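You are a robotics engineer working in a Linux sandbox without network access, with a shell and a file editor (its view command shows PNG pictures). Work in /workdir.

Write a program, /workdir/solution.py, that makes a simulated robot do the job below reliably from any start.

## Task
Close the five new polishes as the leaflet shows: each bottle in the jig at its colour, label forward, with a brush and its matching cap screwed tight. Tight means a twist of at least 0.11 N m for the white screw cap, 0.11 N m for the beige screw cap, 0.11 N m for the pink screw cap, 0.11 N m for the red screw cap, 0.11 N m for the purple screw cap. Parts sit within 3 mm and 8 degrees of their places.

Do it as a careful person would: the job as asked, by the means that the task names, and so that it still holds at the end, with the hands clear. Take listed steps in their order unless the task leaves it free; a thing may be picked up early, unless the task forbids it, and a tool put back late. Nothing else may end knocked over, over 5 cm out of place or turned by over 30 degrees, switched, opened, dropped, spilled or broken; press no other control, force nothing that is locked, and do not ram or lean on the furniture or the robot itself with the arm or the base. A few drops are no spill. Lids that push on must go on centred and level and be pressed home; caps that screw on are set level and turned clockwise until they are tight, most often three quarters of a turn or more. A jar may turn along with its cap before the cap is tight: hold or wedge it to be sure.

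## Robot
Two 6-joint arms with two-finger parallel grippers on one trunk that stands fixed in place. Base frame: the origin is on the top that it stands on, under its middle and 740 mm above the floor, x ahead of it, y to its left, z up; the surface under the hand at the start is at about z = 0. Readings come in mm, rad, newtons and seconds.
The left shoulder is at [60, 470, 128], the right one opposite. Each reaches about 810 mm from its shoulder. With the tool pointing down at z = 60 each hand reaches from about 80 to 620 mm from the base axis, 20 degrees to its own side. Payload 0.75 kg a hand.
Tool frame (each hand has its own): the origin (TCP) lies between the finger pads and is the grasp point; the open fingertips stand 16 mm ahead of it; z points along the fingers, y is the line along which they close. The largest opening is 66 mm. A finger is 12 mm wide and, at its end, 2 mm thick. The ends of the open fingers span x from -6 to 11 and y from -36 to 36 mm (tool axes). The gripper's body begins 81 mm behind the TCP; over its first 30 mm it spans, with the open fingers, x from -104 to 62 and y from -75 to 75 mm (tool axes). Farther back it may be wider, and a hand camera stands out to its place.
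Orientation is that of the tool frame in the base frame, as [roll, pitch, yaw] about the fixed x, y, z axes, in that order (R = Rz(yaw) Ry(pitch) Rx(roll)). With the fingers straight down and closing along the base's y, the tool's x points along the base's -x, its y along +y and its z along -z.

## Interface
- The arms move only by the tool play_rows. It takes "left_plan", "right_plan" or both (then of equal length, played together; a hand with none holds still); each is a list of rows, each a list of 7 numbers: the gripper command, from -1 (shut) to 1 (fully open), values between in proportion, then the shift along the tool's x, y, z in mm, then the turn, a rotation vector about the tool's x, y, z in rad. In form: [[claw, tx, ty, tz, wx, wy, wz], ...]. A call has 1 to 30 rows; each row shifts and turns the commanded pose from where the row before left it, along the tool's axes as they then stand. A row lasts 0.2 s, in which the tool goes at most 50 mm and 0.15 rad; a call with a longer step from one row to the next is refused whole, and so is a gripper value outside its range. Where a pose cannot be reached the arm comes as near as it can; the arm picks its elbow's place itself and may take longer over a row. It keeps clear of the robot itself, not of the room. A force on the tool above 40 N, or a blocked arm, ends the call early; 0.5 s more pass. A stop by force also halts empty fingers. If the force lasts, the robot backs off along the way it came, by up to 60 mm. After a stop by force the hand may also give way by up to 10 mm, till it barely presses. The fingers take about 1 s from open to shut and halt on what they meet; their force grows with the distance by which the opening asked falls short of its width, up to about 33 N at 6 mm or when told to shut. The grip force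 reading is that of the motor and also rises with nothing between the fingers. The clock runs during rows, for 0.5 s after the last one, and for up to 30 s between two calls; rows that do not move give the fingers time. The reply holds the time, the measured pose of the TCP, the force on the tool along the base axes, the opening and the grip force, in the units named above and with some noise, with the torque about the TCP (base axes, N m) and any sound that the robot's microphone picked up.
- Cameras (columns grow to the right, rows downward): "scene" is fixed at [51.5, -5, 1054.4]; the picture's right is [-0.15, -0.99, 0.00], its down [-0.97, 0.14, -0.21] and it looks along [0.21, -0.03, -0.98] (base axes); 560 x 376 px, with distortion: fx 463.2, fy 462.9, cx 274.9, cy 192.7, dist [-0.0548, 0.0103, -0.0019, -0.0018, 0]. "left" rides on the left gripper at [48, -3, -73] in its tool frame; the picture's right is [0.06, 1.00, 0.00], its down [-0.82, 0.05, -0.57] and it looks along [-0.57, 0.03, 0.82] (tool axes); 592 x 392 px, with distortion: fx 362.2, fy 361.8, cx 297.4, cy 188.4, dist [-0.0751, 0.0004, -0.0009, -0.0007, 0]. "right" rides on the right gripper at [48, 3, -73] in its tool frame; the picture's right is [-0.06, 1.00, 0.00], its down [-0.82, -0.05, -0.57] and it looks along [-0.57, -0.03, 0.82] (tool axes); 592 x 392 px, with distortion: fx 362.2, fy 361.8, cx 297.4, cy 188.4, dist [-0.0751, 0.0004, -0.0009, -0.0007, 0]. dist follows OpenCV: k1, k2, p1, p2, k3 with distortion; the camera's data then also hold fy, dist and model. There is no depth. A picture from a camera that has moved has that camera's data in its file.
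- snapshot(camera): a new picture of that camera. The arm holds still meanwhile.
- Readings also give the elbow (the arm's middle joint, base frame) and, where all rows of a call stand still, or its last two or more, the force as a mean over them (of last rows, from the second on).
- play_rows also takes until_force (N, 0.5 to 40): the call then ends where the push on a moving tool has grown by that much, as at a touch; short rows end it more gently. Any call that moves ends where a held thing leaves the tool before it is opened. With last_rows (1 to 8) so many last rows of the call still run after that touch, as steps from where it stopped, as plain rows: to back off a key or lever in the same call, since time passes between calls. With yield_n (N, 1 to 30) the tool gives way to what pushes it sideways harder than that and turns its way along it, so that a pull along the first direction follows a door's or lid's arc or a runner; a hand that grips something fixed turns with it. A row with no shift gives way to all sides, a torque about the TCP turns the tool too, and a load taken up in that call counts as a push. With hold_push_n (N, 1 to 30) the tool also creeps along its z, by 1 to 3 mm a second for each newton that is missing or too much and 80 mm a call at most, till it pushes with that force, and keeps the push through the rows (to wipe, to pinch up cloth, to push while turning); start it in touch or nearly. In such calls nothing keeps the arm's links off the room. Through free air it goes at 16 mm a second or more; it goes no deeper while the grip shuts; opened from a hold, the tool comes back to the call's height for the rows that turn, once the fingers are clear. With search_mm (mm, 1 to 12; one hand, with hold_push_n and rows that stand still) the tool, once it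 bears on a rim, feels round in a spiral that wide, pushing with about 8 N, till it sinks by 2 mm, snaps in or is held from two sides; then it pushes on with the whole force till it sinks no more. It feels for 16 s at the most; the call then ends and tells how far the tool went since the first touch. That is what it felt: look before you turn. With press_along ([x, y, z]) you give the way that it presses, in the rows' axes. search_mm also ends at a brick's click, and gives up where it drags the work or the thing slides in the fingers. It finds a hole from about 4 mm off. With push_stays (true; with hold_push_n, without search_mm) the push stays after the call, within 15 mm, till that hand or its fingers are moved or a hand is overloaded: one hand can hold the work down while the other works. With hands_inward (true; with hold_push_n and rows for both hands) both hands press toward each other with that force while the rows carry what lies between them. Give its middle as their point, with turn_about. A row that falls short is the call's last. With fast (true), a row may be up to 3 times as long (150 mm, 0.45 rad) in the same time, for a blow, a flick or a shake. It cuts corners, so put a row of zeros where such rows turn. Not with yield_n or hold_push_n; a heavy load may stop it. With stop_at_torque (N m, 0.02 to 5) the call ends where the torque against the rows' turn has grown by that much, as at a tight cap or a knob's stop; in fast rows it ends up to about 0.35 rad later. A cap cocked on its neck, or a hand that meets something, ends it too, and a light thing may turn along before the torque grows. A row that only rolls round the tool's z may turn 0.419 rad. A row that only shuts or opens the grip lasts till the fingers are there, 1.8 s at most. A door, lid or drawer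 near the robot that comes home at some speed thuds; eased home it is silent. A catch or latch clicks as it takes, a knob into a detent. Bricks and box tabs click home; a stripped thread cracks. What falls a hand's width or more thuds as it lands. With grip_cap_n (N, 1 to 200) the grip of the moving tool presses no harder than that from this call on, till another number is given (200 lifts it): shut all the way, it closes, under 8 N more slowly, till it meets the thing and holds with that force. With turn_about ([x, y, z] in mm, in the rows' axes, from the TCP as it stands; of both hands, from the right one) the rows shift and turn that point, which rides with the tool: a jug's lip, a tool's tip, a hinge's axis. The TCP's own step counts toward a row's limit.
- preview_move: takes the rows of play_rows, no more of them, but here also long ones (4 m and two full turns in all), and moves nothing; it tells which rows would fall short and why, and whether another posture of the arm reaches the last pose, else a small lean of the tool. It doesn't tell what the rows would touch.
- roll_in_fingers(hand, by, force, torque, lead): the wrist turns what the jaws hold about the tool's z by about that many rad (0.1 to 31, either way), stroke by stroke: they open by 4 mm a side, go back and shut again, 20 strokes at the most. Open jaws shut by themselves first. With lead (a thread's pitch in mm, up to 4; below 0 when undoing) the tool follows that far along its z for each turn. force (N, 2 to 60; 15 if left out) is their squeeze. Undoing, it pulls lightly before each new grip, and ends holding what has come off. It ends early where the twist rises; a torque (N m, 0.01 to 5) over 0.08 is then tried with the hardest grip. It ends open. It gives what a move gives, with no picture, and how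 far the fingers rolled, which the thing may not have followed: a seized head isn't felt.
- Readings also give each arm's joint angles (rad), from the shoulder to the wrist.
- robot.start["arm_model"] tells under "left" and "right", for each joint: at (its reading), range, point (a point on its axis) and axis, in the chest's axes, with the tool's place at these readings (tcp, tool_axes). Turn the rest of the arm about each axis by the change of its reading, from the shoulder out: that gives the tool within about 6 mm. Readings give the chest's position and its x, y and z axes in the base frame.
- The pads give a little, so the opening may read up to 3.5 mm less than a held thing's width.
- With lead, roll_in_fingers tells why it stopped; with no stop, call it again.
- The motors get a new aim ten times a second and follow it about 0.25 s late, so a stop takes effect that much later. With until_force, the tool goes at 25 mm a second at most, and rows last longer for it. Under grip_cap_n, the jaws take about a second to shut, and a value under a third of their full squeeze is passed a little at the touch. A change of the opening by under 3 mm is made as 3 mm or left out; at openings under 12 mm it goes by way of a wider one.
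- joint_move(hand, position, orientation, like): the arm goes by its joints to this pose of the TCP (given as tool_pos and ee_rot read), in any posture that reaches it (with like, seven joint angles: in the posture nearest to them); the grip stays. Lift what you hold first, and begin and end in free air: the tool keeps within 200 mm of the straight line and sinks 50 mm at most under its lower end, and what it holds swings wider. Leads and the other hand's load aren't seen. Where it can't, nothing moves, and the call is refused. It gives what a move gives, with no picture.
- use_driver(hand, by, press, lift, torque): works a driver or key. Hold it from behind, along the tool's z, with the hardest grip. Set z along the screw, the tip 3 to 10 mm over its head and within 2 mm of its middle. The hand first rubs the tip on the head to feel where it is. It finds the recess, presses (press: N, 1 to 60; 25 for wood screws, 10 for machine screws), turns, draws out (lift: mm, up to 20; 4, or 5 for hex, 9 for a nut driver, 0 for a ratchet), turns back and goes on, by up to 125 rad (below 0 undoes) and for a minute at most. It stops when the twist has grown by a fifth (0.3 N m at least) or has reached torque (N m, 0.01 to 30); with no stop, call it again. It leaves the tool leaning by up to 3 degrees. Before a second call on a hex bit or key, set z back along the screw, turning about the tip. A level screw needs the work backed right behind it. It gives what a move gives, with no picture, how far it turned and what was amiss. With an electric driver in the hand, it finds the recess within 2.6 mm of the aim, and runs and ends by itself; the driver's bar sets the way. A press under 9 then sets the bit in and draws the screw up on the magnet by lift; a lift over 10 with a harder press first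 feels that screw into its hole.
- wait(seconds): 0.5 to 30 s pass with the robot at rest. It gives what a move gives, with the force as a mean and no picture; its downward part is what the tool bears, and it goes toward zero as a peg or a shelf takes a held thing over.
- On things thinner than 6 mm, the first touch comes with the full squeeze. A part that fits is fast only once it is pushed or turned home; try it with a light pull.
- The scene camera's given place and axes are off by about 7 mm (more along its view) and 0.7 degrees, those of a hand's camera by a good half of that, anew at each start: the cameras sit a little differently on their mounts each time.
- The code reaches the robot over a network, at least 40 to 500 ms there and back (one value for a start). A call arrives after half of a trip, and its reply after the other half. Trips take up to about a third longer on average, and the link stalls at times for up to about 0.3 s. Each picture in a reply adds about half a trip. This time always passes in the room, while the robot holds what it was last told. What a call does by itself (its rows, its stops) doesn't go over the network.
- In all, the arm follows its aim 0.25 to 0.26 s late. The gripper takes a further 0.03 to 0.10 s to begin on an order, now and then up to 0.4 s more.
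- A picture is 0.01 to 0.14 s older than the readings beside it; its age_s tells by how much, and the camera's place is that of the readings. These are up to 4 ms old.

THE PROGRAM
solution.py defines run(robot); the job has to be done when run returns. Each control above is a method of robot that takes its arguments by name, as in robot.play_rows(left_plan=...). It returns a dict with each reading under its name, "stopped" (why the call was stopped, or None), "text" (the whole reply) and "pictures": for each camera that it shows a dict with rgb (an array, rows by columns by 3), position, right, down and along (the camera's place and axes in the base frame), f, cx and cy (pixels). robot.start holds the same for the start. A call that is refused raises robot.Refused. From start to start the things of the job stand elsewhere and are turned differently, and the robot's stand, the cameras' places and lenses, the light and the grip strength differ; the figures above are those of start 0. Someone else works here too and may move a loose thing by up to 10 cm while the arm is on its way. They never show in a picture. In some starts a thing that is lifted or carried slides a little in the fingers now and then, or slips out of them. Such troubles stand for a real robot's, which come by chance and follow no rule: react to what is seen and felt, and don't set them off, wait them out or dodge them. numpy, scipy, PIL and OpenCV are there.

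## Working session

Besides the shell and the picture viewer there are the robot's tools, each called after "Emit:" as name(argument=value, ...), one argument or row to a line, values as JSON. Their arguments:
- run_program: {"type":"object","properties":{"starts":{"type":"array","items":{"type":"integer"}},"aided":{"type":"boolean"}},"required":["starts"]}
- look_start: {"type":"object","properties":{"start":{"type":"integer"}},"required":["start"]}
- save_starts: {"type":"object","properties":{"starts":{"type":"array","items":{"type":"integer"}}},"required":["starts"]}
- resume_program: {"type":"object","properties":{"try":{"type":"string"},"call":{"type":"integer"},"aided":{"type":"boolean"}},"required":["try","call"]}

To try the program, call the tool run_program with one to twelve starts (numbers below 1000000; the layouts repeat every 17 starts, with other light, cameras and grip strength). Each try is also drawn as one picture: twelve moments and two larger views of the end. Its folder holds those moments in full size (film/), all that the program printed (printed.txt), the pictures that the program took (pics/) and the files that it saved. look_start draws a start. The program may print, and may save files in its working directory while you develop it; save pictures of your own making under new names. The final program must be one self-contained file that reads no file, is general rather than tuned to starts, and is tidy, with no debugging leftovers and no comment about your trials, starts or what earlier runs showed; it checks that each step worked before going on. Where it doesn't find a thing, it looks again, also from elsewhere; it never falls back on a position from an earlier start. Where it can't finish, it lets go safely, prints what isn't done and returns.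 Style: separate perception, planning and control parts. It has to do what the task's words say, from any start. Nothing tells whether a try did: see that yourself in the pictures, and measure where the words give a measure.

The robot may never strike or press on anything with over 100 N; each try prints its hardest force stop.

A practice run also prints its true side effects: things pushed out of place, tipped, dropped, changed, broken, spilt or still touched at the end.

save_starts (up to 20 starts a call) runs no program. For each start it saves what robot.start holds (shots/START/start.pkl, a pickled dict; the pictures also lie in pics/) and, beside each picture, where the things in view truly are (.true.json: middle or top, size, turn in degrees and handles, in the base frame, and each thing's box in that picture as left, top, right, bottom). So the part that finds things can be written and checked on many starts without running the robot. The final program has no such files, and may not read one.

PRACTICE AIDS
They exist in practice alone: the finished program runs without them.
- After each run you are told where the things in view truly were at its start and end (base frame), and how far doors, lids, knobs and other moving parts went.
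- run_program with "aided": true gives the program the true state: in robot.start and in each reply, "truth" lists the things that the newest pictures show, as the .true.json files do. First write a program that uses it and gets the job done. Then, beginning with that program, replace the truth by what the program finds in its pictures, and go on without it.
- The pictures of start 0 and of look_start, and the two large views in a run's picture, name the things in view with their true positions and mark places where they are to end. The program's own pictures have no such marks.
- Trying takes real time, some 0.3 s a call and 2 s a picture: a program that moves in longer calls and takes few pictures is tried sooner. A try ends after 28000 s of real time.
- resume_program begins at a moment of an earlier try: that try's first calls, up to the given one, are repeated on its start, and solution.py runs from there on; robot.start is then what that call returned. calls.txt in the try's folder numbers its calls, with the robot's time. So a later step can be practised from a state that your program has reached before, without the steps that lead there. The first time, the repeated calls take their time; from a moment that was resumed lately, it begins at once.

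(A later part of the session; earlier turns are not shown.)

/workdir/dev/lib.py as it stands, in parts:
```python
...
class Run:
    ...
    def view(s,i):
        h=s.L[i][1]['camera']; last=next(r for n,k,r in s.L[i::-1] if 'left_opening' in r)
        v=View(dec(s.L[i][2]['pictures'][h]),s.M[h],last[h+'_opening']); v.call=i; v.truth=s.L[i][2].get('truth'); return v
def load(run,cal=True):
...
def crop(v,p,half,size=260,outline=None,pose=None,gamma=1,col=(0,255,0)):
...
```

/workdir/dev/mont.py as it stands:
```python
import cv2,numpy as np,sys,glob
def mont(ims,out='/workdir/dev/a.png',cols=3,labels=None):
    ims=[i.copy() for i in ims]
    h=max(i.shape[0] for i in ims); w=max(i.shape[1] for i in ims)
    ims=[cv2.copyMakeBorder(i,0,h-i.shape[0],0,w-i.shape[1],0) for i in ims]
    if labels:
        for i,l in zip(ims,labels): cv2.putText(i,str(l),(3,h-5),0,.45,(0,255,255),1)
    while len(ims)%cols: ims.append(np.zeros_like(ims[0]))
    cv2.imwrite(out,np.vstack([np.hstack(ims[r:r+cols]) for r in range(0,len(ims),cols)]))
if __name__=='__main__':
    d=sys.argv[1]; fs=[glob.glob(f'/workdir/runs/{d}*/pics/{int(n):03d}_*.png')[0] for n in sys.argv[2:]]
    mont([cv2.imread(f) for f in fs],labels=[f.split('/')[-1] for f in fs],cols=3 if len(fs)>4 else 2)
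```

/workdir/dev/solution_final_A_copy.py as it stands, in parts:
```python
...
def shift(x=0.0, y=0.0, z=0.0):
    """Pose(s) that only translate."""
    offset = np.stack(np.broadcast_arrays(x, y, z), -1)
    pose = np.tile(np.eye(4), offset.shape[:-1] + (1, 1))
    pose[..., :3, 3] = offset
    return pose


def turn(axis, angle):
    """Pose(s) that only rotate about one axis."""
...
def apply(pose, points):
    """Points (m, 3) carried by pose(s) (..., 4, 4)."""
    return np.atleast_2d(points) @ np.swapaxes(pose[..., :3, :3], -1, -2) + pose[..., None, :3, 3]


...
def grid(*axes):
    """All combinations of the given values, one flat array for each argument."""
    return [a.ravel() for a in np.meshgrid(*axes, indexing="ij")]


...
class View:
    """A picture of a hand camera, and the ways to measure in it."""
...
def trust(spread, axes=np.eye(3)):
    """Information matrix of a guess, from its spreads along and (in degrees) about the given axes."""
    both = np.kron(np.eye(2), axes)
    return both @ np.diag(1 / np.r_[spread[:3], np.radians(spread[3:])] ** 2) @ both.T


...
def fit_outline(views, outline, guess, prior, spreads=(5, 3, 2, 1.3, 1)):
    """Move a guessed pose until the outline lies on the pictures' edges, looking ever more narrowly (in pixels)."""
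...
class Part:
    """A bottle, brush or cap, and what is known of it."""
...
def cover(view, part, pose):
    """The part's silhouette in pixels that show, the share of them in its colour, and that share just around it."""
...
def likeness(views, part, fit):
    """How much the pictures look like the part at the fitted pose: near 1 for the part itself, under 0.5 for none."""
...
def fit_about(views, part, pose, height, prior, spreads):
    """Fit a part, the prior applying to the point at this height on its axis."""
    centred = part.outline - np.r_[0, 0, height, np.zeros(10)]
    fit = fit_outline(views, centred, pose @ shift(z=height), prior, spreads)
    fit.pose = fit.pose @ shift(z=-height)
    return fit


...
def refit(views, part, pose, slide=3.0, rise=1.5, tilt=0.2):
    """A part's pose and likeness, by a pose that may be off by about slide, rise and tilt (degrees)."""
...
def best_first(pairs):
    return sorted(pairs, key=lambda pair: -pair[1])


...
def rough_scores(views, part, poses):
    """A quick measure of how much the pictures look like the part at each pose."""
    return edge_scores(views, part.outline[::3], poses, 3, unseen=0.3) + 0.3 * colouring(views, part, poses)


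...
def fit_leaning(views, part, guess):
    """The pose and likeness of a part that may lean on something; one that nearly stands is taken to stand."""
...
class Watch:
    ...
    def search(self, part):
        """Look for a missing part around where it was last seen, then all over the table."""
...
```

```bash
cd /workdir/dev; cat lib.py; cat exp9.py; cat exp5.py; sed -n 1,60p src/c_vision.py
```

```text
import glob,pickle,os,sys,time
_src=''.join(open(f).read() for f in sorted(glob.glob('/workdir/dev/src/[a-z]_*.py')) if 'shapes0' not in f)
exec(compile(_src,'sol','exec'))
open('/tmp/sol','w').write(_src)
from mont import mont
np.set_printoptions(precision=2,suppress=True,linewidth=200)
RUNS=['012_start0','012_start15']+[f'013_start{s}' for s in (1,2,4,5,7,9,11,12,13,14,16)]
def rpose(r,h): return make_pose(Rotation.from_euler('xyz',r[h+'_ee_rot']).as_matrix(),r[h+'_tool_pos'])
def say(*a): print(*a)
def dec(p): return p if p['rgb'].ndim==3 else {**p,'rgb':cv2.imdecode(p['rgb'],1)}
def logof(run):
    f=open(f'/workdir/runs/{run}/log.pkl','rb'); L=[]
    try:
        while True: L.append(pickle.load(f))
    except (EOFError,pickle.UnpicklingError): pass
    return L[0] if isinstance(L[0],list) else L
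def outof(run): return open(f'/workdir/runs/{run}/out.txt').read()
def calof(run):
    import ast,re
    return {h:np.array(e) for h,e in ast.literal_eval(re.findall(r'CAL (.*)',outof(run))[-1]).items()}
class Run:
    def __init__(s,run):
        s.name=run; s.L=logof(run); st=s.L[0][2]; s.out=outof(run)
        s.M={h:ArmModel(h,inverse(rpose(st,h))@camera_pose(st['pictures'][h])) for h in HANDS}
        for h,e in calof(run).items(): s.M[h].set_errors(e)
        s.snaps=[i for i,(n,k,r) in enumerate(s.L) if n=='snapshot']
        for i in s.snaps[:36:3]: s.view(i)
        import re
        m=re.search(r'MAP jig \[(.*?)\] (\S+)',s.out); s.jig=shift(*map(float,m.group(1).split()))@turn(Z,np.radians(float(m.group(2))))
    def view(s,i):
        h=s.L[i][1]['camera']; last=next(r for n,k,r in s.L[i::-1] if 'left_opening' in r)
        v=View(dec(s.L[i][2]['pictures'][h]),s.M[h],last[h+'_opening']); v.call=i; v.truth=s.L[i][2].get('truth'); return v
def load(run,cal=True):
    L=logof(run); s=L[0][2]
    M={h:ArmModel(h,inverse(rpose(s,h))@camera_pose(s['pictures'][h])) for h in HANDS}; V=[]; truth={}
    if cal and os.path.exists(f'/workdir/dev/cal/{run}.pkl'):
        for h,e in pickle.load(open(f'/workdir/dev/cal/{run}.pkl','rb')).items(): M[h].set_errors(e)
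    for i,(n,k,r) in enumerate(L):
        if 'left_tool_pos' in r: last=r
        for t in r.get('truth',[]): truth[t['name']+(str(t['centre']) if 'brush' in t['name'] else '')]=t
        if n=='snapshot':
            for h,p in r['pictures'].items():
                if h!='scene': v=View(dec(p),M[h],last[h+'_opening']); v.tag=r.get('tag'); v.truth=r.get('truth'); v.call=i; V.append(v)
    return M,V,truth
def tpose(t,z=None): return shift(t['centre'][0],t['centre'][1],t['foot_top_z'][0] if z is None else z)@turn(Z,np.radians(t['yaw']))
def crop(v,p,half,size=260,outline=None,pose=None,gamma=1,col=(0,255,0)):
    c=v.project(np.array(p,float)); s=size/(2*half*v.scale(np.array(p,float)))
    A=np.array([[s,0,size/2-s*c[0]],[0,s,size/2-s*c[1]]]); im=cv2.warpAffine(v.picture['rgb'][...,::-1],A,(size,size),flags=cv2.INTER_CUBIC)
    if gamma!=1: im=(255*(im/255.)**gamma).astype(np.uint8)
    if outline is not None:
        S=outline[facing(outline,apply(inverse(pose),v.pose[:3,3])[0])]
        for u in v.project(apply(pose,S[:,POINT]))*s+A[:,2]: cv2.circle(im,tuple(np.round(u).astype(int)),0 if size<400 else 1,col,-1)
    return im


import os as _os
_START=int(_os.getcwd().split('start')[-1])
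if _START>=300000:
    _rng=np.random.default_rng(_START); _WHEN=[int(3*(_START%5)+_rng.integers(0,3)),0]
    _plan0=Job.plan
    def _plan(J,parts,pocket):
        sc=J.scene
        if _WHEN[1]==0 and sum(p.pocket is not None for p in sc.parts)>=_WHEN[0]:
            _WHEN[1]=1; obs=ROBOT+[sc.stand(),box(sc.rack,BOARD_SIZE*[1,1,2],BOARD_MIDDLE)]+sc.no_room+sc.bodies(*[p for p in sc.parts if p.pocket is not None])
            for _ in range(2000):
                r=_rng.uniform(25,100); a=_rng.uniform(0,6.28)
                new=shift(r*np.cos(a),r*np.sin(a))@sc.jig@turn(Z,_rng.uniform(-.2,.2))
                pts=apply(new,np.column_stack(grid(np.linspace(-135,135,19),[-36,0,36],[3,24])))
                if min(distance(pts,o).min() for o in obs)>2: break
            say('SHIFT',sc.jig[:3,3],np.degrees(bearing(sc.jig[:3,X])),'believed',new[:3,3],np.degrees(bearing(new[:3,X])),parts[0])
            for p in sc.parts:
                if p.pocket is not None: p.pose=new@inverse(sc.jig)@p.pose
            sc.jig=new
        return _plan0(J,parts,pocket)
    Job.plan=_plan


import os as _os
_START=int(_os.getcwd().split('start')[-1])
if _START>=100000:
    _rng=np.random.default_rng(_START); _DROPS={}
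    _set0=Handling.set; _line0=Handling.line_up
    def _drop(H,why):
        arm=H.arm; say('DROP',why,H.part,arm.pose[:3,3]); _DROPS[H.part]=1
        arm.jaws(0); raise Setback('test drop')
    def _set(H,goal,pocket):
        if H.part not in _DROPS and len(_DROPS)<5 and _rng.random()<0.3:
            arm=H.arm; kind=H.part.kind; goals,worth=H.rate_goals(goal); g=goals[np.argmax(worth)]
            body=np.vstack([hand_spheres(arm.opening),held_spheres(kind,H.hold)])
            path=route(arm.model,arm.pose,shift(z=max(STANDOFF,kind.entry+14))@g@inverse(H.hold),body,H.scene.obstacles())
            if path is not None:
                n=int(_rng.integers(1,len(path)+1))
                if n>2: arm.follow(path[:n-2],rest=0)
                arm.width=kind.width+6; arm.follow(path[max(n-2,0):n],rest=4); _drop(H,f'{n}/{len(path)}')
        return _set0(H,goal,pocket)
    def _line(H,goal,pocket,entry):
        r=_line0(H,goal,pocket,entry)
        if H.part not in _DROPS and len(_DROPS)<5 and _rng.random()<0.08:
            H.arm.jaws(H.part.kind.width+6); _drop(H,'over')
        return r
    Handling.set=_set; Handling.line_up=_line


# ======================================================================================================================
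# Perception: pictures and edges
# ======================================================================================================================

# For each of COLOURS: the range of its hue in degrees, that of its strength, and its least brightness.
PALETTE = (((-95, -35), (0.022, 0.11), -0.9), ((-65, -15), (0.11, 0.5), -1.4), ((12, 29), (0.15, 0.62), -1.6),
           ((-10, 12), (0.2, 3.0), -3.0), ((29, 65), (0.12, 1.2), -3.0))


def camera_pose(picture):
    left, _, right = np.linalg.svd(np.column_stack([picture["right"], picture["down"], picture["along"]]))
    return make_pose(left @ right, picture["position"])


class View:
    """A picture of a hand camera, and the ways to measure in it."""

    DIRECTIONS, LAB_UNIT = 8, 0.01

    def __init__(self, picture, model, opening):
        self.picture, self.model, self.opening = picture, model, opening
        self.q = backward(model.hand, camera_pose(picture) @ inverse(model.mount))
        self.lab = np.round(cv2.cvtColor(self.rgb, cv2.COLOR_RGB2Lab) / self.LAB_UNIT).astype(np.int16)
        self.update()
        self.colours = self.name_colours(self.tint())

    @property
    def rgb(self):
        return cv2.GaussianBlur(self.picture["rgb"].astype(np.float32) / 255, (0, 0), 0.6)

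    def update(self):
        """Take the camera's place from the arm's latest calibration, and mask the fingers."""
        self.tool, self.pose = self.model.tool(self.q), self.model.camera(self.q)
        covered = np.zeros(self.lab.shape[:2], np.uint8)
        for side in (-1, 1):
            sections = self.project(apply(self.tool, finger_points(self.opening, side)[:-2].reshape(-1, 3)))
            for pair in zip(sections.reshape(-1, 4, 2), sections.reshape(-1, 4, 2)[1:]):
                cv2.fillConvexPoly(covered, cv2.convexHull(np.vstack(pair).astype(np.int32)), 1)
        dark = (self.lab[..., 0] < 0.5 * np.percentile(self.lab[..., 0], 85)).astype(np.uint8)
        fingers = dark & cv2.dilate(covered, np.ones((17, 17))) | cv2.erode(covered, np.ones((21, 21)))
        self.free = 1 - cv2.dilate(fingers, np.ones((5, 5)))

    def tint(self):
        """Each pixel's red and blue against its green, and its brightness: logarithms, zero for the bare table."""
        rgb = self.rgb
        red, green, blue = np.moveaxis(np.log(cv2.GaussianBlur(rgb, (0, 0), 1.2) + 0.02), -1, 0)
        tint = np.stack([red - green, blue - green, green], -1)
        bright = (self.free > 0) & (rgb.max(2) < 0.97) & (green > np.percentile(green, 85) - 0.35)
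        if bright.sum() > 1000:
            self.model.table_tints.append(np.median(tint[bright], 0))
        return tint - self.table_tint

    @property
    def table_tint(self):
        return np.median(self.model.table_tints or [np.zeros(3)], 0).astype(np.float32)

    def name_colours(self, tint):
        """For each pixel, a bit for each colour that is set where that shows; only small dark spots count as BLACK."""
```

```bash
cd /workdir/dev; cat > t120.py <<'E'
import glob,re,numpy as np,collections
D=collections.defaultdict(list)
for f in sorted(glob.glob('/workdir/runs/03[0-4]_*/out.txt')+glob.glob('/workdir/runs/02[7-9]_*/out.txt')):
    last=None; felt=False; kind=None; topocket=False; overs=False
    for l in open(f):
        if 'MOVE' in l:
            kind='bottle' if 'bottle' in l else 'cap' if ' cap' in l else 'brush'; felt=False; overs=False; topocket=' True ' in l
        if ' over ' in l: overs=True; felt=False
        if overs and 'descend 0.0' in l:
            m=re.findall(r'([\d.]+)/(-?[\d.]+)\(',l)
            if m: last=tuple(map(float,m[-1]))
        if 'FELT' in l:
            v=list(map(float,re.search(r'FELT \[(.*?)\]',l).group(1).split())); last=(np.hypot(*v[:2]),v[2]); felt=True
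        if 'SETBACK' in l: overs=False
        if 'SEAT' in l and overs and topocket:
            like=float(l.split()[-1]); D[kind].append((*last,felt,like,f.split('/')[3],l.split()[0])); overs=False
for k,v in D.items():
    a=np.array([x[:2] for x in v]); print(k,len(v),'felt',sum(x[2] for x in v),'lat pct',np.percentile(a[:,0],[50,90,99,100]).round(1),'left pct',np.percentile(a[:,1],[0,50,90,99,100]).round(1))
    for x in sorted(v,key=lambda x:-x[0])[:6]: print('   ',x)
    print('   like',np.percentile([x[3] for x in v],[0,1,5,50]))
E
python t120.py; grep -n "plausible" src/b_shapes.py -A3
```

```text
bottle 335 felt 35 lat pct [0.6 1.1 1.5 1.6] left pct [-1.   0.8  1.3  2.2  2.5]
    (np.float64(1.5764834283937146), 0.5, True, 0.86, '030_start205', '[162]')
    (np.float64(1.5738487856207788), -0.69, True, 0.67, '030_start205', '[114]')
    (np.float64(1.5282997088267734), 0.8, True, 0.9, '029_start100023', '[417]')
    (1.5, 1.1, False, 0.89, '031_start300007', '[243]')
    (1.5, 1.3, False, 0.89, '032_start236', '[116]')
    (np.float64(1.4727185746095552), -0.03, True, 1.0, '028_start100039', '[260]')
   like [0.66 0.71 0.77 0.88]
brush 330 felt 7 lat pct [0.8 1.5 4.  9.6] left pct [-1.8 -0.1  0.8  1.7  3.3]
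    (np.float64(9.596379525633614), -0.89, True, 0.0, '028_start100023', '[711]')
    (np.float64(5.277736257146619), -1.2, True, 0.64, '027_start53', '[311]')
    (5.2, 0.8, True, 0.0, '029_start100023', '[731]')
    (np.float64(4.207386362101774), -0.72, True, 0.78, '027_start33', '[409]')
    (np.float64(3.5439102697444245), -1.79, True, 0.82, '027_start37', '[362]')
    (np.float64(3.5196732802917943), -0.32, True, 0.74, '027_start100019', '[340]')
   like [0.   0.   0.   0.81]
cap 325 felt 107 lat pct [0.7 1.9 3.7 6.3] left pct [-2.1 -0.2  0.6  2.3  3.4]
    (np.float64(6.274535839406768), 0.81, True, 0.83, '027_start41', '[748]')
    (5.3, 1.2, True, 0.68, '027_start30', '[888]')
    (np.float64(5.179845557543198), 0.13, True, 0.94, '028_start100025', '[686]')
    (np.float64(3.7064403408121924), -0.58, True, 0.75, '030_start214', '[744]')
    (np.float64(3.520525528951608), 0.78, True, 0.72, '028_start100025', '[753]')
    (np.float64(3.4269811788219675), -0.99, True, 0.94, '028_start100032', '[856]')
   like [-0.03   0.142  0.412  0.92 ]
119:    def plausible(self):
120-        """The likeness that does where there is other reason to expect the part."""
121-        return self.likeness - 0.15
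122-
```

```bash
cd /workdir/dev; cat > t121.py <<'E'
from lib import *
import json
R=Run('034_start402')
def pic(run,n):
    f=glob.glob(f'/workdir/runs/{run}/pics/{n:03d}_*.png')[0]; h=f.split('_')[-1][:-4]
    p=json.load(open(f[:-4]+'.json')); p['rgb']=cv2.imread(f)[...,::-1].copy(); return p,h
seat=R.jig@shift(*POCKETS[2,:2],BOTTLES.seat)
ims=[];V=[]
for n,op in ((275,37),(278,66),(280,66),(284,66),(287,66),(289,66),(291,66),(293,66),(295,66),(297,66)):
    p,h=pic('033_start402',n); v=View(p,R.M[h],op); V.append(v)
    part=Part(BOTTLES,2,seat,sunk=14.0)
    t=time.time(); pose,like=refit([v],part,seat,slide=1.5,rise=1.0); p2,l2=fit_leaning([v],part,seat)
    print(n,round(like,2),apply(pose,part.mid_height*UP)[0]-part.middle,'| lean',round(l2,2),np.degrees(np.arccos(p2[Z,Z]*.99999)).round(),apply(p2,25.5*UP)[0],round(time.time()-t,1))
    if n<290: ims+= [crop(v,part.middle,50,260,part.outline,pose),crop(v,part.middle,50,260,part.outline,p2)]
for k in (2,3,4):
    pose,like=refit(V[:k],part,seat,slide=1.5,rise=1.0); p2,l2=fit_leaning(V[:k],part,seat)
    print(k,round(like,2),'| lean',round(l2,2),np.degrees(np.arccos(p2[Z,Z]*.99999)).round(),apply(p2,25.5*UP)[0])
cv2.imwrite('a.png',np.vstack([np.hstack(ims[0::2]),np.hstack(ims[1::2])]))
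E
python t121.py
```

```text
275 0.57 [ 0.19 -1.21  1.24] | lean 0.64 0.0 [301.17 -55.97  11.29] 0.2
278 0.65 [-0.11 -0.81  0.12] | lean 0.74 12.0 [295.23 -53.75  42.93] 0.1
280 0.6 [0.41 1.41 0.29] | lean 0.68 35.0 [292.15 -41.38  39.66] 0.1
284 0.75 [-0.43 -1.41  0.2 ] | lean 0.76 99.0 [296.43 -50.82  21.43] 0.1
287 0.44 [0.79 0.06 0.53] | lean 0.7 46.0 [296.37 -44.93  27.79] 0.1
289 0.64 [-0.43  0.04 -0.16] | lean 0.68 57.0 [309.62 -50.46  38.58] 0.1
291 0.53 [1.82 0.08 0.09] | lean 0.93 58.0 [309.59 -51.81  36.54] 0.1
293 0.74 [-1.13 -1.74  0.7 ] | lean 0.73 93.0 [296.5  -51.8   28.73] 0.1
295 0.57 [ 0.7  -0.82 -0.09] | lean 0.64 50.0 [309.43 -48.96  29.53] 0.1
297 0.64 [0.88 1.42 0.08] | lean 0.78 63.0 [314.33 -56.2   31.24] 0.1
2 0.62 | lean 0.66 23.0 [299.09 -53.48  31.09]
3 0.6 | lean 0.64 24.0 [301.32 -53.3   27.48]
4 0.63 | lean 0.68 44.0 [296.79 -52.6   29.7 ]
```

View /workdir/dev/a.png

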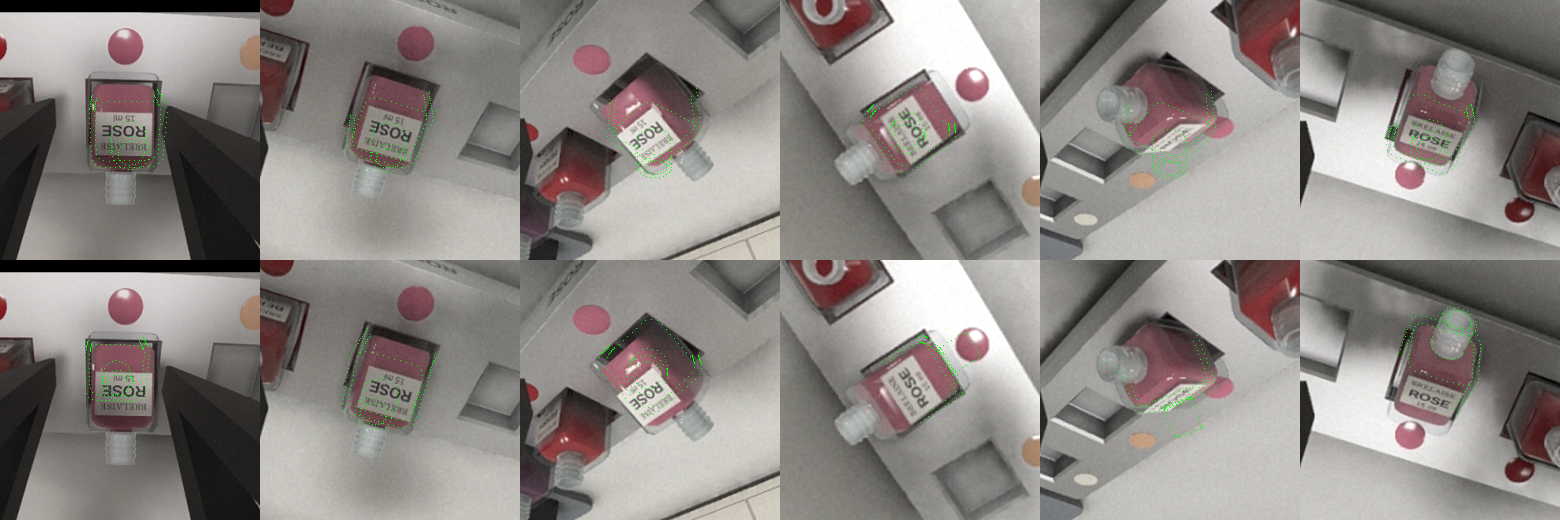

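```bash
cd /workdir/dev; cat > t122.py <<'E'
from lib import *
import json,re
def tipped_poses(seat):
    side, tilt = grid(np.arange(4) * np.pi / 2, np.radians(np.arange(15, 76, 5)))
    edge = shift(15 * np.cos(2 * tilt), 0, BOTTLES.sunk - 15 * np.sin(2 * tilt))
    return seat @ turn(Z, side) @ edge @ turn(Y, tilt) @ shift(-BOTTLES.width / 2) @ turn(Z, -side)
def fit_tipped(views,part,seat,n=4):
    g=tipped_poses(seat)
    return best_first(refit(views,part,p,slide=1.5,rise=1.0,tilt=2.0) for p in g[np.argsort(-rough_scores(views,part,g))[:n]])[0]
def tilt(p): return np.degrees(np.arccos(p[Z,Z]*.99999)).round()
if __name__=='__main__':
  R=Run('034_start402')
  def pic(run,n):
    f=glob.glob(f'/workdir/runs/{run}/pics/{n:03d}_*.png')[0]; h=f.split('_')[-1][:-4]
    p=json.load(open(f[:-4]+'.json')); p['rgb']=cv2.imread(f)[...,::-1].copy(); return p,h
  seat=R.jig@shift(*POCKETS[2,:2],BOTTLES.seat); V=[]
  for n,op in ((275,37),(278,66),(280,66),(284,66),(287,66),(289,66),(291,66),(293,66),(295,66),(297,66)):
    p,h=pic('033_start402',n); v=View(p,R.M[h],op); V.append(v)
    part=Part(BOTTLES,2,seat,sunk=14.0)
    t=time.time(); pose,like=refit([v],part,seat,slide=1.5,rise=1.0); p2,l2=fit_tipped([v],part,seat)
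    print(n,round(like,2),'| tipped',round(l2,2),tilt(p2),apply(p2,25.5*UP)[0]-seat[:3,3],round(time.time()-t,1))
  for k in (2,3,4):
    pose,like=refit(V[:k],part,seat,slide=1.5,rise=1.0); p2,l2=fit_tipped(V[:k],part,seat)
    print(k,round(like,2),'| tipped',round(l2,2),tilt(p2),apply(p2,25.5*UP)[0]-seat[:3,3])
  D=[]
  for run in sorted(os.path.basename(d) for d in glob.glob('/workdir/runs/03[02]_*')):
    R=Run(run)
    for m in re.finditer(r'\[(\d+)\]   (SEAT|LABEL) (\w+) bottle',R.out):
        i=int(m.group(1)); c=COLOURS.index(m.group(3)); v=R.view(i); seat=R.jig@shift(*POCKETS[c,:2],BOTTLES.seat); part=Part(BOTTLES,c,seat,sunk=14.0)
        like=refit([v],part,seat,slide=1.5,rise=1.0)[1]; p2,l2=fit_tipped([v],part,seat); D.append((l2-like,like,l2,tilt(p2),m.group(2),run,i,c))
  for k in ('SEAT','LABEL'):
    d=sorted([x for x in D if x[4]==k],reverse=True); print(k,len(d),np.percentile([x[0] for x in d],[0,50,90,99,100]))
    for x in d[:6]: print('  ',np.array(x[:4]),x[5:])
E
time python t122.py
```

```text
275 0.57 | tipped 0.54 53.0 [ 8.29 -2.13 26.92] 0.1
278 0.65 | tipped 0.7 76.0 [ 6.78 -0.54 25.72] 0.1
280 0.6 | tipped 0.8 65.0 [ 8.46 -0.19 25.83] 0.1
284 0.75 | tipped 0.61 60.0 [ 7.72 -0.84 25.98] 0.1
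287 0.44 | tipped 0.74 59.0 [ 8.13 -0.85 25.65] 0.1
289 0.64 | tipped 0.71 56.0 [ 8.27 -0.32 25.71] 0.1
291 0.53 | tipped 0.93 59.0 [ 7.88 -0.55 25.91] 0.1
293 0.74 | tipped 0.54 60.0 [ 7.84 -0.8  26.04] 0.1
295 0.57 | tipped 0.75 69.0 [ 7.64 -0.99 26.12] 0.1
297 0.64 | tipped 0.77 65.0 [ 8.44 -0.31 25.82] 0.1
2 0.62 | tipped 0.53 57.0 [ 7.34 -0.7  25.92]
3 0.6 | tipped 0.62 55.0 [ 8.19 -0.53 25.16]
4 0.63 | tipped 0.62 56.0 [ 8.23 -0.62 24.9 ]
SEAT 120 [-0.46 -0.27 -0.15 -0.02  0.  ]
   [ 0.    0.75  0.75 49.  ] ('032_start235', 111, 4)
   [-0.02  0.75  0.73 70.  ] ('032_start247', 112, 0)
   [-0.03  0.67  0.64 14.  ] ('030_start205', 114, 4)
   [-0.04  0.85  0.81 60.  ] ('032_start218', 116, 4)
   [-0.07  0.89  0.82 56.  ] ('030_start212', 129, 4)
   [-0.09  0.8   0.71 77.  ] ('030_start204', 123, 4)
LABEL 121 [-0.29 -0.2  -0.12 -0.08 -0.07]
   [-0.07  0.72  0.65 66.  ] ('030_start208', 300, 0)
   [-0.07  0.81  0.74 51.  ] ('030_start211', 197, 2)
   [-0.08  0.79  0.71 15.  ] ('032_start234', 278, 4)
   [-0.09  0.85  0.77 47.  ] ('030_start205', 278, 0)
   [-0.09  0.83  0.75 73.  ] ('032_start220', 209, 3)
   [-0.09  0.82  0.73 15.  ] ('030_start211', 159, 3)
real	1m0.178s
user	0m58.398s
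sys	0m2.340s
```

```bash
cd /workdir/dev; sed -n 60,203p src/c_vision.py; sed -n 68,118p src/b_shapes.py
```

```text
        """For each pixel, a bit for each colour that is set where that shows; only small dark spots count as BLACK."""
        strength = np.hypot(tint[..., 0], tint[..., 1])
        hue = np.degrees(np.arctan2(tint[..., 1], tint[..., 0]))
        masks = [(hue > hues[0]) & (hue <= hues[1]) & (strength > strengths[0]) & (strength <= strengths[1])
                 & (tint[..., 2] > darkest) for hues, strengths, darkest in PALETTE]
        darker = cv2.morphologyEx(tint[..., 2], cv2.MORPH_BLACKHAT, np.ones((15, 15)))
        masks += [(darker > 0.55) & (strength < 0.25), (darker < 0.2) & (strength < 0.16) & (tint[..., 2] > -1.0)]
        return sum(mask.astype(np.uint8) << index for index, mask in enumerate(masks)) * self.free

    def mask(self, *colours):
        return self.colours & sum(1 << colour for colour in colours) > 0

    @property
    def eye(self):
        return self.pose[:3, 3]

    def hide(self, hull):
        """Leave a region of the picture out of further measurements."""
        cv2.polylines(cv2.fillConvexPoly(self.free, hull, 0), [hull], True, 0, 7)

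    def project(self, points):
        picture = self.picture
        local = (points - self.eye) @ self.pose[:3, :3]
        depth = np.maximum(local[..., Z], 1)
        x, y = (np.clip(local[..., i] / depth, -1.5, 1.5) for i in (X, Y))
        k1, k2, p1, p2, k3 = picture["dist"]
        r = np.minimum(x * x + y * y, 2)
        radial = 1 + r * (k1 + r * (k2 + r * k3))
        return np.stack([picture["f"] * (x * radial + 2 * p1 * x * y + p2 * (r + 2 * x * x)) + picture["cx"],
                         picture["fy"] * (y * radial + p1 * (r + 2 * y * y) + 2 * p2 * x * y) + picture["cy"]], -1)

    def on_level(self, pixels, z):
        """Where the rays of these pixels meet the height z."""
        picture = self.picture
        matrix = np.array([[picture["f"], 0, picture["cx"]], [0, picture["fy"], picture["cy"]], [0, 0, 1]])
        pixels = np.reshape(pixels, (-1, 1, 2)).astype(float)
        flat = cv2.undistortPoints(pixels, matrix, np.array(picture["dist"], float))
        rays = np.c_[flat[:, 0], np.ones(len(flat))] @ self.pose[:3, :3].T
        return self.eye + rays * ((z - self.pose[Z, 3]) / np.minimum(rays[:, Z], -0.05))[:, None]

    def scale(self, points):
        """Pixels for each mm at these points."""
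        return self.picture["f"] / np.maximum((points - self.eye) @ self.pose[:3, Z], 1)

    @staticmethod
    def sample(image, pixels, mode=cv2.INTER_LINEAR):
        rows = pixels.reshape(len(pixels), -1, 2).astype(np.float32)
        return cv2.remap(image, rows, None, mode).reshape(pixels.shape[:-1] + image.shape[2:])

    def shows(self, points):
        """Which points lie in the picture, clear of the fingers."""
        return self.sample(self.free, self.project(points), cv2.INTER_NEAREST) > 0

    def has_colour(self, points, colour):
        return self.sample(self.colours, self.project(points), cv2.INTER_NEAREST) >> colour & 1

    def nearest_edges(self, points, tangents, spread):
        """For edge samples: their pixels and normals, the way to the edges near them, their weight, and which show."""
        pixels = self.project(points)
        along = unit(self.project(points + 0.1 * tangents) - pixels)
        across = along[:, ::-1] * [-1, 1]
        reach = np.ceil(2.5 * spread + 2)
        steps = np.arange(-reach, reach + 0.01, 0.5)
        lines = (pixels[:, None] + steps[:, None] * across[:, None]).astype(np.float32)
        strips = [lines + (side * along[:, None]).astype(np.float32) for side in (-1.5, 0, 1.5)]
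        profile = sum(self.sample(self.lab, strip).astype(np.float32) for strip in strips)
        clear = sum(self.sample(self.free, strip, cv2.INTER_NEAREST) for strip in strips) == 3
        slope = np.sqrt((profile[:, 2:] - profile[:, :-2]) ** 2 @ np.float32([1, 1.7, 1.7])) * self.LAB_UNIT / 3
        before, peak, after = slope[:, :-2], slope[:, 1:-1], slope[:, 2:]
        offsets = steps[2:-2] + 0.25 * (before - after) / np.minimum(before - 2 * peak + after, -1e-6)
        shown = clear[:, len(steps) // 2]
        is_edge = (peak > before) & (peak >= after) & clear[:, :-4] & clear[:, 4:] & shown[:, None]
        nearness = np.exp(-0.5 * np.minimum((offsets / spread) ** 2, 50))
        weights = is_edge * (peak ** 2 / (peak ** 2 + 2.5 ** 2)) ** 2 * nearness
        total = weights.sum(1)
        return pixels, across, (weights * offsets).sum(1) / (total + 1e-9), total / (total + 0.15), shown

    @functools.lru_cache(maxsize=8)
    def edge_map(self, tolerance):
        """For each edge direction and pixel, how surely (in per cent) such an edge lies near, less the clutter."""
        gx, gy = (cv2.Sobel(self.lab, cv2.CV_32F, *order, scale=self.LAB_UNIT / 8) for order in ((1, 0), (0, 1)))
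        tensor = ((gx + 1j * gy) ** 2).sum(2)
        strength = np.abs(tensor) / (np.abs(tensor) + 2.5 ** 2) * cv2.erode(self.free, np.ones((3, 3)))
        angle, maps = np.angle(-tensor), []
        for k in range(self.DIRECTIONS):
            agree = np.maximum(np.cos(angle - 2 * np.pi * k / self.DIRECTIONS), 0) ** 2
            wide = cv2.dilate(cv2.blur(strength * agree, (2, 2)), np.ones((tolerance | 1,) * 2))
            maps.append(cv2.GaussianBlur(wide, (0, 0), tolerance / 3))
        clutter = 0.7 * cv2.GaussianBlur(np.mean(maps, 0), (0, 0), 2 + tolerance)
        return np.array([np.round(100 * (one - clutter)).astype(np.int8) for one in maps])


def edge_scores(views, outline, poses, tolerance, unseen=0.15):
    """How well each pose puts the outline on edges of the pictures: quick and coarse, for searching."""
    total, count = np.zeros(len(poses)), np.zeros(len(poses))
    for view in views:
        index, sample = np.nonzero(facing(outline, apply(inverse(poses), view.eye)[:, 0]))
        points = apply(poses, outline[:, POINT])[index, sample]
        pixels = view.project(points)
        along = view.project(apply(poses, outline[:, POINT] + outline[:, TANGENT])[index, sample]) - pixels
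        direction = np.round(bearing(along) / np.pi * View.DIRECTIONS).astype(int) % View.DIRECTIONS
        u, v = np.round(pixels).astype(int).T
        inside = (u >= 0) & (v >= 0) & (u < view.free.shape[1]) & (v < view.free.shape[0])
        u, v = u * inside, v * inside
        shown = inside & (view.free[v, u] > 0)
        total += np.bincount(index, shown * view.edge_map(tolerance)[direction, v, u] / 100, len(poses))
        count += np.bincount(index, shown, len(poses))
    return total / (count + unseen * len(outline))


def trust(spread, axes=np.eye(3)):
    """Information matrix of a guess, from its spreads along and (in degrees) about the given axes."""
    both = np.kron(np.eye(2), axes)
    return both @ np.diag(1 / np.r_[spread[:3], np.radians(spread[3:])] ** 2) @ both.T


@dataclass
class Fit:
    pose: np.ndarray
    information: np.ndarray     # what the pictures alone tell about the pose
    quality: float              # the share of the visible outline that lies on edges
    shown: float                # the share of the outline that is in view


def fit_outline(views, outline, guess, prior, spreads=(5, 3, 2, 1.3, 1)):
    """Move a guessed pose until the outline lies on the pictures' edges, looking ever more narrowly (in pixels)."""
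    pose = guess
    for spread in np.repeat(spreads, 3):
        information, pull, weights, facing_count = np.zeros((6, 6)), np.zeros(6), [np.zeros(0)], 1e-9
        for view in views:
            samples = outline[facing(outline, apply(inverse(pose), view.eye)[0])]
            if len(samples):
                points, tangents = apply(pose, samples[:, POINT]), samples[:, TANGENT] @ pose[:3, :3].T
                pixels, across, way, weight, shown = view.nearest_edges(points, tangents, spread)
                slide = np.stack([((view.project(points + 0.05 * axis) - pixels) * across).sum(1) / 0.05
                                  for axis in np.eye(3)], 1)
                effect = np.c_[slide, np.cross(points - pose[:3, 3], slide)] / (2 * spread)
                information += (effect.T * weight) @ effect
                pull += (effect.T * weight) @ way / (2 * spread)
                weights.append(weight[shown])
                facing_count += len(samples)
        pose = nudge(pose, np.linalg.solve(information + prior, pull - prior @ gap(pose, guess)))
    weights = np.concatenate(weights)
    return Fit(pose, information, weights.sum() / (len(weights) + 1e-9), len(weights) / facing_count)
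# The rack's frame lies on the table under its middle, x along its holes; the board that bears it extends toward +y.
RACK_SIZE = np.array([183.0, 25.4, 53.0])
BOARD_SIZE, BOARD_MIDDLE = np.array([200.0, 170.0, 8.0]), np.array([0, 43.0, 0])
BOARD_TOP = BOARD_SIZE[Z]
HOLES = np.array([[(i - 2) * 37.0, 0.0, 12.5] for i in range(5)])
RACK = np.vstack([solid([rectangle(*RACK_SIZE[:2] / 2, z) for z in (BOARD_TOP, RACK_SIZE[Z])], [0, 1], False, step=4),
                  marking(rectangle(*BOARD_SIZE[:2] / 2, BOARD_TOP, 10) + BOARD_MIDDLE, step=10)])

# The leaflet's frame lies at the middle of its foot, x along it; the sheet leans back toward +y.
SHEET, SHEET_SIZE = turn(X, np.radians(60)) @ shift(y=153), np.array([420.0, 306.0])
LEAFLET = np.vstack([marking(apply(SHEET @ shift(y=y), rectangle(half_x, half_y, 0)), SHEET[:3, Z], step=8)
                     for half_x, half_y, y in ((210, 152, 0), (201, 64, -78), (67, 127, -15))])

# A part's frame lies at its lower end as it is to stand, z up. A bottle's label faces -y.
BOTTLE = np.vstack([
    solid([rectangle(12.2, 12.2, 5, 4), rectangle(12.2, 12.2, 33, 4), rectangle(6, 6, 36.5, 5)], [0, 1], step=2),
    solid([rectangle(14, 14, 0, 4.5), rectangle(14, 14, 35, 4.5), rectangle(7, 7, 38, 6)], [0], step=2),
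    solid([circle(6.2, 37.4), circle(6.2, 50.5)], [0, 1], step=2), marking(circle(4.3, 50.5))])
LABEL = shift(0, -14, 23.5) @ turn(X, np.pi / 2)
# The label and its three lines of text: shade, half width, half height, y.
LABEL_PRINT = ((1, 10.4, 8.5, 0), (-0.8, 7.5, 1.8, 0), (-0.2, 8, 1.1, 5.7), (-0.2, 4, 1.1, -5.5))
BRUSH_HEAD = solid([circle(5.7, 40.5), circle(5.7, 49.8), circle(4.8, 51)], [0, 2], step=1.2)
BRUSH_SHAFT = ((1, 0), (1.7, 3), (1.7, 12.5), (1.7, 34.5), (3.7, 39.5))
BRUSH = np.vstack([BRUSH_HEAD, solid([circle(r, z, 12) for r, z in BRUSH_SHAFT], [0, 2], step=2)])
CAP = solid([circle(r, z, 32) for r, z in ((10.9, 0), (10.9, 30.5), (9.7, 32))], [0, 2], step=2)


COLOURS = ("white", "beige", "pink", "red", "purple")    # in the order of the jig's pockets
WHITE, TINTED = 0, (1, 2, 3, 4)
BLACK, PALE = 5, 6                                       # of a brush's bristles, and of the rest of it


@dataclass(frozen=True, eq=False)
class Kind:
    """What the parts of one kind have in common."""
    name: str
    outline: np.ndarray
    core: np.ndarray        # points behind which the part shows its colour
    likeness: float         # from this likeness on it is surely seen
    square: bool
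    sections: tuple         # its body from the bottom up: half width, lower and upper height
    rests: tuple            # the ways it can rest: its axis's angle from the vertical (degrees), its middle's height
    steady: int             # in how many of these, counted from the first, it can be put down without toppling
    pinches: tuple          # where to take it, best first: the height on it, and how far the fingertips go beyond
    end_pinches: tuple      # more of these, which only serve to get it out of a tight spot
    leans: tuple            # the angles (degrees) between the fingers and its axis that may be used
    seat: float             # the height of its lower end over the table when it is set in its place
    entry: float            # how far above that it can first meet what takes it
    sunk: float             # up to which height it is hidden there

    @property
```

```bash
cd /workdir/dev; cat > t123.py <<'E'
from t122 import *
NECK=BOTTLE[BOTTLE[:,Z]>38.5]
def neckq(views,pose):
    f=fit_outline(views,NECK-np.r_[0,0,45,np.zeros(10)],pose@shift(z=45),trust([0.8,0.8,0.8,0.2,0.2,0.2]),(2,1.3,1)); return f.quality,f.shown
def measure(v,part,seat):
    pose,like=refit([v],part,seat,slide=1.5,rise=1.0)
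    g=tipped_poses(seat); fits=[refit([v],part,p,slide=1.5,rise=1.0,tilt=2.0) for p in g[np.argsort(-rough_scores([v],part,g))[:6]]]
    fits=[(p,l,*neckq([v],p)) for p,l in fits]; p2,l2,n2,s2=max(fits,key=lambda f:f[1]+f[2])
    n,s=neckq([v],pose); a,fill,spill=cover(v,part,pose); a2,fill2,spill2=cover(v,part,p2)
    return np.array([like,n,s,fill,spill,l2,n2,s2,fill2,spill2,tilt(p2),l2+n2-like-n])
if __name__=='__main__':
  R=Run('034_start402')
  def pic(run,n):
    f=glob.glob(f'/workdir/runs/{run}/pics/{n:03d}_*.png')[0]; h=f.split('_')[-1][:-4]
    p=json.load(open(f[:-4]+'.json')); p['rgb']=cv2.imread(f)[...,::-1].copy(); return p,h
  seat=R.jig@shift(*POCKETS[2,:2],BOTTLES.seat); V=[]
  print('like neck shown fill spill | tipped...')
  for n,op in ((275,37),(278,66),(280,66),(284,66),(287,66),(289,66),(291,66),(293,66),(295,66),(297,66)):
    p,h=pic('033_start402',n); v=View(p,R.M[h],op); V.append(v)
    print(n,measure(v,Part(BOTTLES,2,seat,sunk=14.0),seat))
  D=[]
  for run in sorted(os.path.basename(d) for d in glob.glob('/workdir/runs/03[02]_*')):
    R=Run(run)
    for m in re.finditer(r'\[(\d+)\]   (SEAT|LABEL) (\w+) bottle',R.out):
        i=int(m.group(1)); c=COLOURS.index(m.group(3)); v=R.view(i); seat=R.jig@shift(*POCKETS[c,:2],BOTTLES.seat); part=Part(BOTTLES,c,seat,sunk=14.0)
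        D.append((measure(v,part,seat),m.group(2),run,i,c))
  for k in ('SEAT','LABEL'):
    d=sorted([x for x in D if x[1]==k],key=lambda x:-x[0][-1]); print(k,len(d)); print(np.percentile([x[0] for x in d],[0,5,50,95,100],axis=0))
    for x in d[:5]: print('  ',x[0],x[2:])
E
time python t123.py
```

```text
like neck shown fill spill | tipped...
275 [ 0.57  0.36  1.    0.46  0.01  0.54  0.67  1.    0.2   0.23 53.    0.28]
278 [ 0.65  0.47  1.    0.42  0.    0.56  0.51  1.    0.34  0.16 25.   -0.04]
280 [ 0.6   0.56  1.    0.48  0.    0.8   0.83  1.    0.34  0.19 65.    0.46]
284 [ 0.75  0.66  1.    0.44  0.    0.59  0.82  1.    0.21  0.16 77.    0.  ]
287 [ 0.44  0.13  1.    0.55  0.1   0.74  0.57  1.    0.52  0.07 59.    0.74]
289 [ 0.64  0.49  1.    0.38  0.15  0.65  0.75  1.    0.32  0.13 61.    0.27]
291 [ 0.53  0.15  1.    0.41  0.    0.93  0.76  1.    0.46  0.01 61.    1.01]
293 [ 0.74  0.65  1.    0.42  0.01  0.5   0.82  1.    0.19  0.17 72.   -0.08]
295 [ 0.57  0.55  1.    0.42  0.    0.75  0.76  1.    0.28  0.18 69.    0.39]
297 [ 0.64  0.56  1.    0.48  0.01  0.78  0.82  1.    0.35  0.18 69.    0.4 ]
SEAT 120
[[ 0.66  0.48  1.    0.23  0.    0.35  0.    0.    0.21  0.   13.   -0.91]
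 [ 0.75  0.58  1.    0.39  0.    0.47  0.17  0.46  0.27  0.   14.   -0.83]
 [ 0.88  0.7   1.    0.51  0.03  0.59  0.37  1.    0.44  0.06 53.   -0.6 ]
 [ 0.93  0.77  1.    0.58  0.14  0.73  0.69  1.    0.56  0.2  76.05 -0.2 ]
 [ 0.98  0.79  1.    0.65  0.18  0.82  0.73  1.    0.69  0.24 78.   -0.07]]
   [ 0.81  0.61  1.    0.5   0.11  0.78  0.57  1.    0.49  0.02 52.   -0.07] ('032_start233', 235, 0)
   [ 0.89  0.74  1.    0.38  0.13  0.82  0.73  1.    0.42  0.02 56.   -0.08] ('030_start212', 129, 4)
   [ 0.67  0.54  1.    0.48  0.06  0.61  0.5   1.    0.48  0.06 23.   -0.09] ('030_start205', 114, 4)
   [ 0.83  0.64  1.    0.52  0.01  0.64  0.69  1.    0.44  0.05 60.   -0.14] ('032_start235', 235, 1)
   [ 0.76  0.62  1.    0.37  0.02  0.61  0.62  1.    0.33  0.01 52.   -0.16] ('030_start210', 111, 4)
LABEL 121
[[ 0.62  0.45  1.    0.26  0.    0.44  0.03  1.    0.24  0.   13.   -0.81]
 [ 0.68  0.5   1.    0.34  0.    0.47  0.23  1.    0.31  0.   15.   -0.67]
 [ 0.78  0.64  1.    0.45  0.01  0.58  0.38  1.    0.4   0.07 51.   -0.42]
 [ 0.86  0.73  1.    0.59  0.07  0.74  0.57  1.    0.57  0.18 74.   -0.19]
 [ 0.93  0.75  1.    0.65  0.09  0.77  0.63  1.    0.68  0.22 80.   -0.11]]
   [ 0.72  0.58  1.    0.56  0.05  0.65  0.54  1.    0.6   0.03 66.   -0.11] ('030_start208', 300, 0)
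   [ 0.82  0.6   1.    0.43  0.05  0.73  0.56  1.    0.43  0.04 15.   -0.13] ('030_start211', 159, 3)
   [ 0.65  0.51  1.    0.32  0.    0.55  0.45  1.    0.32  0.   26.   -0.17] ('030_start211', 114, 4)
   [ 0.81  0.62  1.    0.42  0.05  0.74  0.51  1.    0.45  0.06 51.   -0.18] ('030_start211', 197, 2)
   [ 0.78  0.69  1.    0.35  0.    0.67  0.62  1.    0.36  0.   15.   -0.18] ('030_start205', 117, 4)
real	1m41.909s
user	1m38.203s
sys	0m2.904s
```

```bash
cd /workdir/dev; cat > t124.py <<'E'
from t123 import *
R=Run('034_start402')
def pic(run,n):
    f=glob.glob(f'/workdir/runs/{run}/pics/{n:03d}_*.png')[0]; h=f.split('_')[-1][:-4]
    p=json.load(open(f[:-4]+'.json')); p['rgb']=cv2.imread(f)[...,::-1].copy(); return p,h
seat=R.jig@shift(*POCKETS[2,:2],BOTTLES.seat); V=[]
N=((275,37),(278,66),(280,66),(284,66),(287,66),(289,66),(291,66),(293,66),(295,66),(297,66))
for n,op in N:
    p,h=pic('033_start402',n); V.append(View(p,R.M[h],op))
part=Part(BOTTLES,2,seat,sunk=14.0)
pose,l=fit_tipped(V[1:],part,seat); print(l,tilt(pose),apply(pose,25.5*UP)[0]-seat[:3,3])
ims=[]
for v in V:
    f=fit_about([v],part,pose,32,trust([1,1,1,.2,.2,.2]),(2,1.3,1)); print(round(f.quality,2),round(likeness([v],part,f),2),np.array(cover(v,part,f.pose)),gap(f.pose,pose)[:3])
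    ims.append(crop(v,part.middle,42,400,part.outline,f.pose))
cv2.imwrite('a.png',np.vstack([np.hstack([ims[i] for i in (0,1,2,3)]),np.hstack([ims[i] for i in (4,5,6,7)])]))
E
python t124.py
```

```text
0.7252283756151745 57.0 [ 8.11 -0.51 25.05]
0.48 0.46 [9151.      0.21    0.24] [-0.38 -0.58  0.48]
0.61 0.51 [4619.      0.19    0.19] [-0.16 -0.01 -0.16]
0.65 0.74 [4956.      0.32    0.18] [ 0.31 -0.14 -0.32]
0.64 0.61 [3136.      0.22    0.16] [ 0.21 -0.2   0.02]
0.56 0.71 [5569.      0.53    0.08] [ 0.12 -0.18 -0.03]
0.63 0.71 [5243.      0.29    0.14] [-0.1   0.12  0.02]
0.77 0.91 [4627.      0.46    0.03] [0.3  0.09 0.79]
0.61 0.52 [4721.      0.2     0.17] [ 0.3  -0.17  0.13]
0.62 0.68 [4772.      0.24    0.18] [ 0.28 -0.04 -0.47]
0.65 0.74 [4890.      0.32    0.17] [ 0.23 -0.24 -0.26]
```

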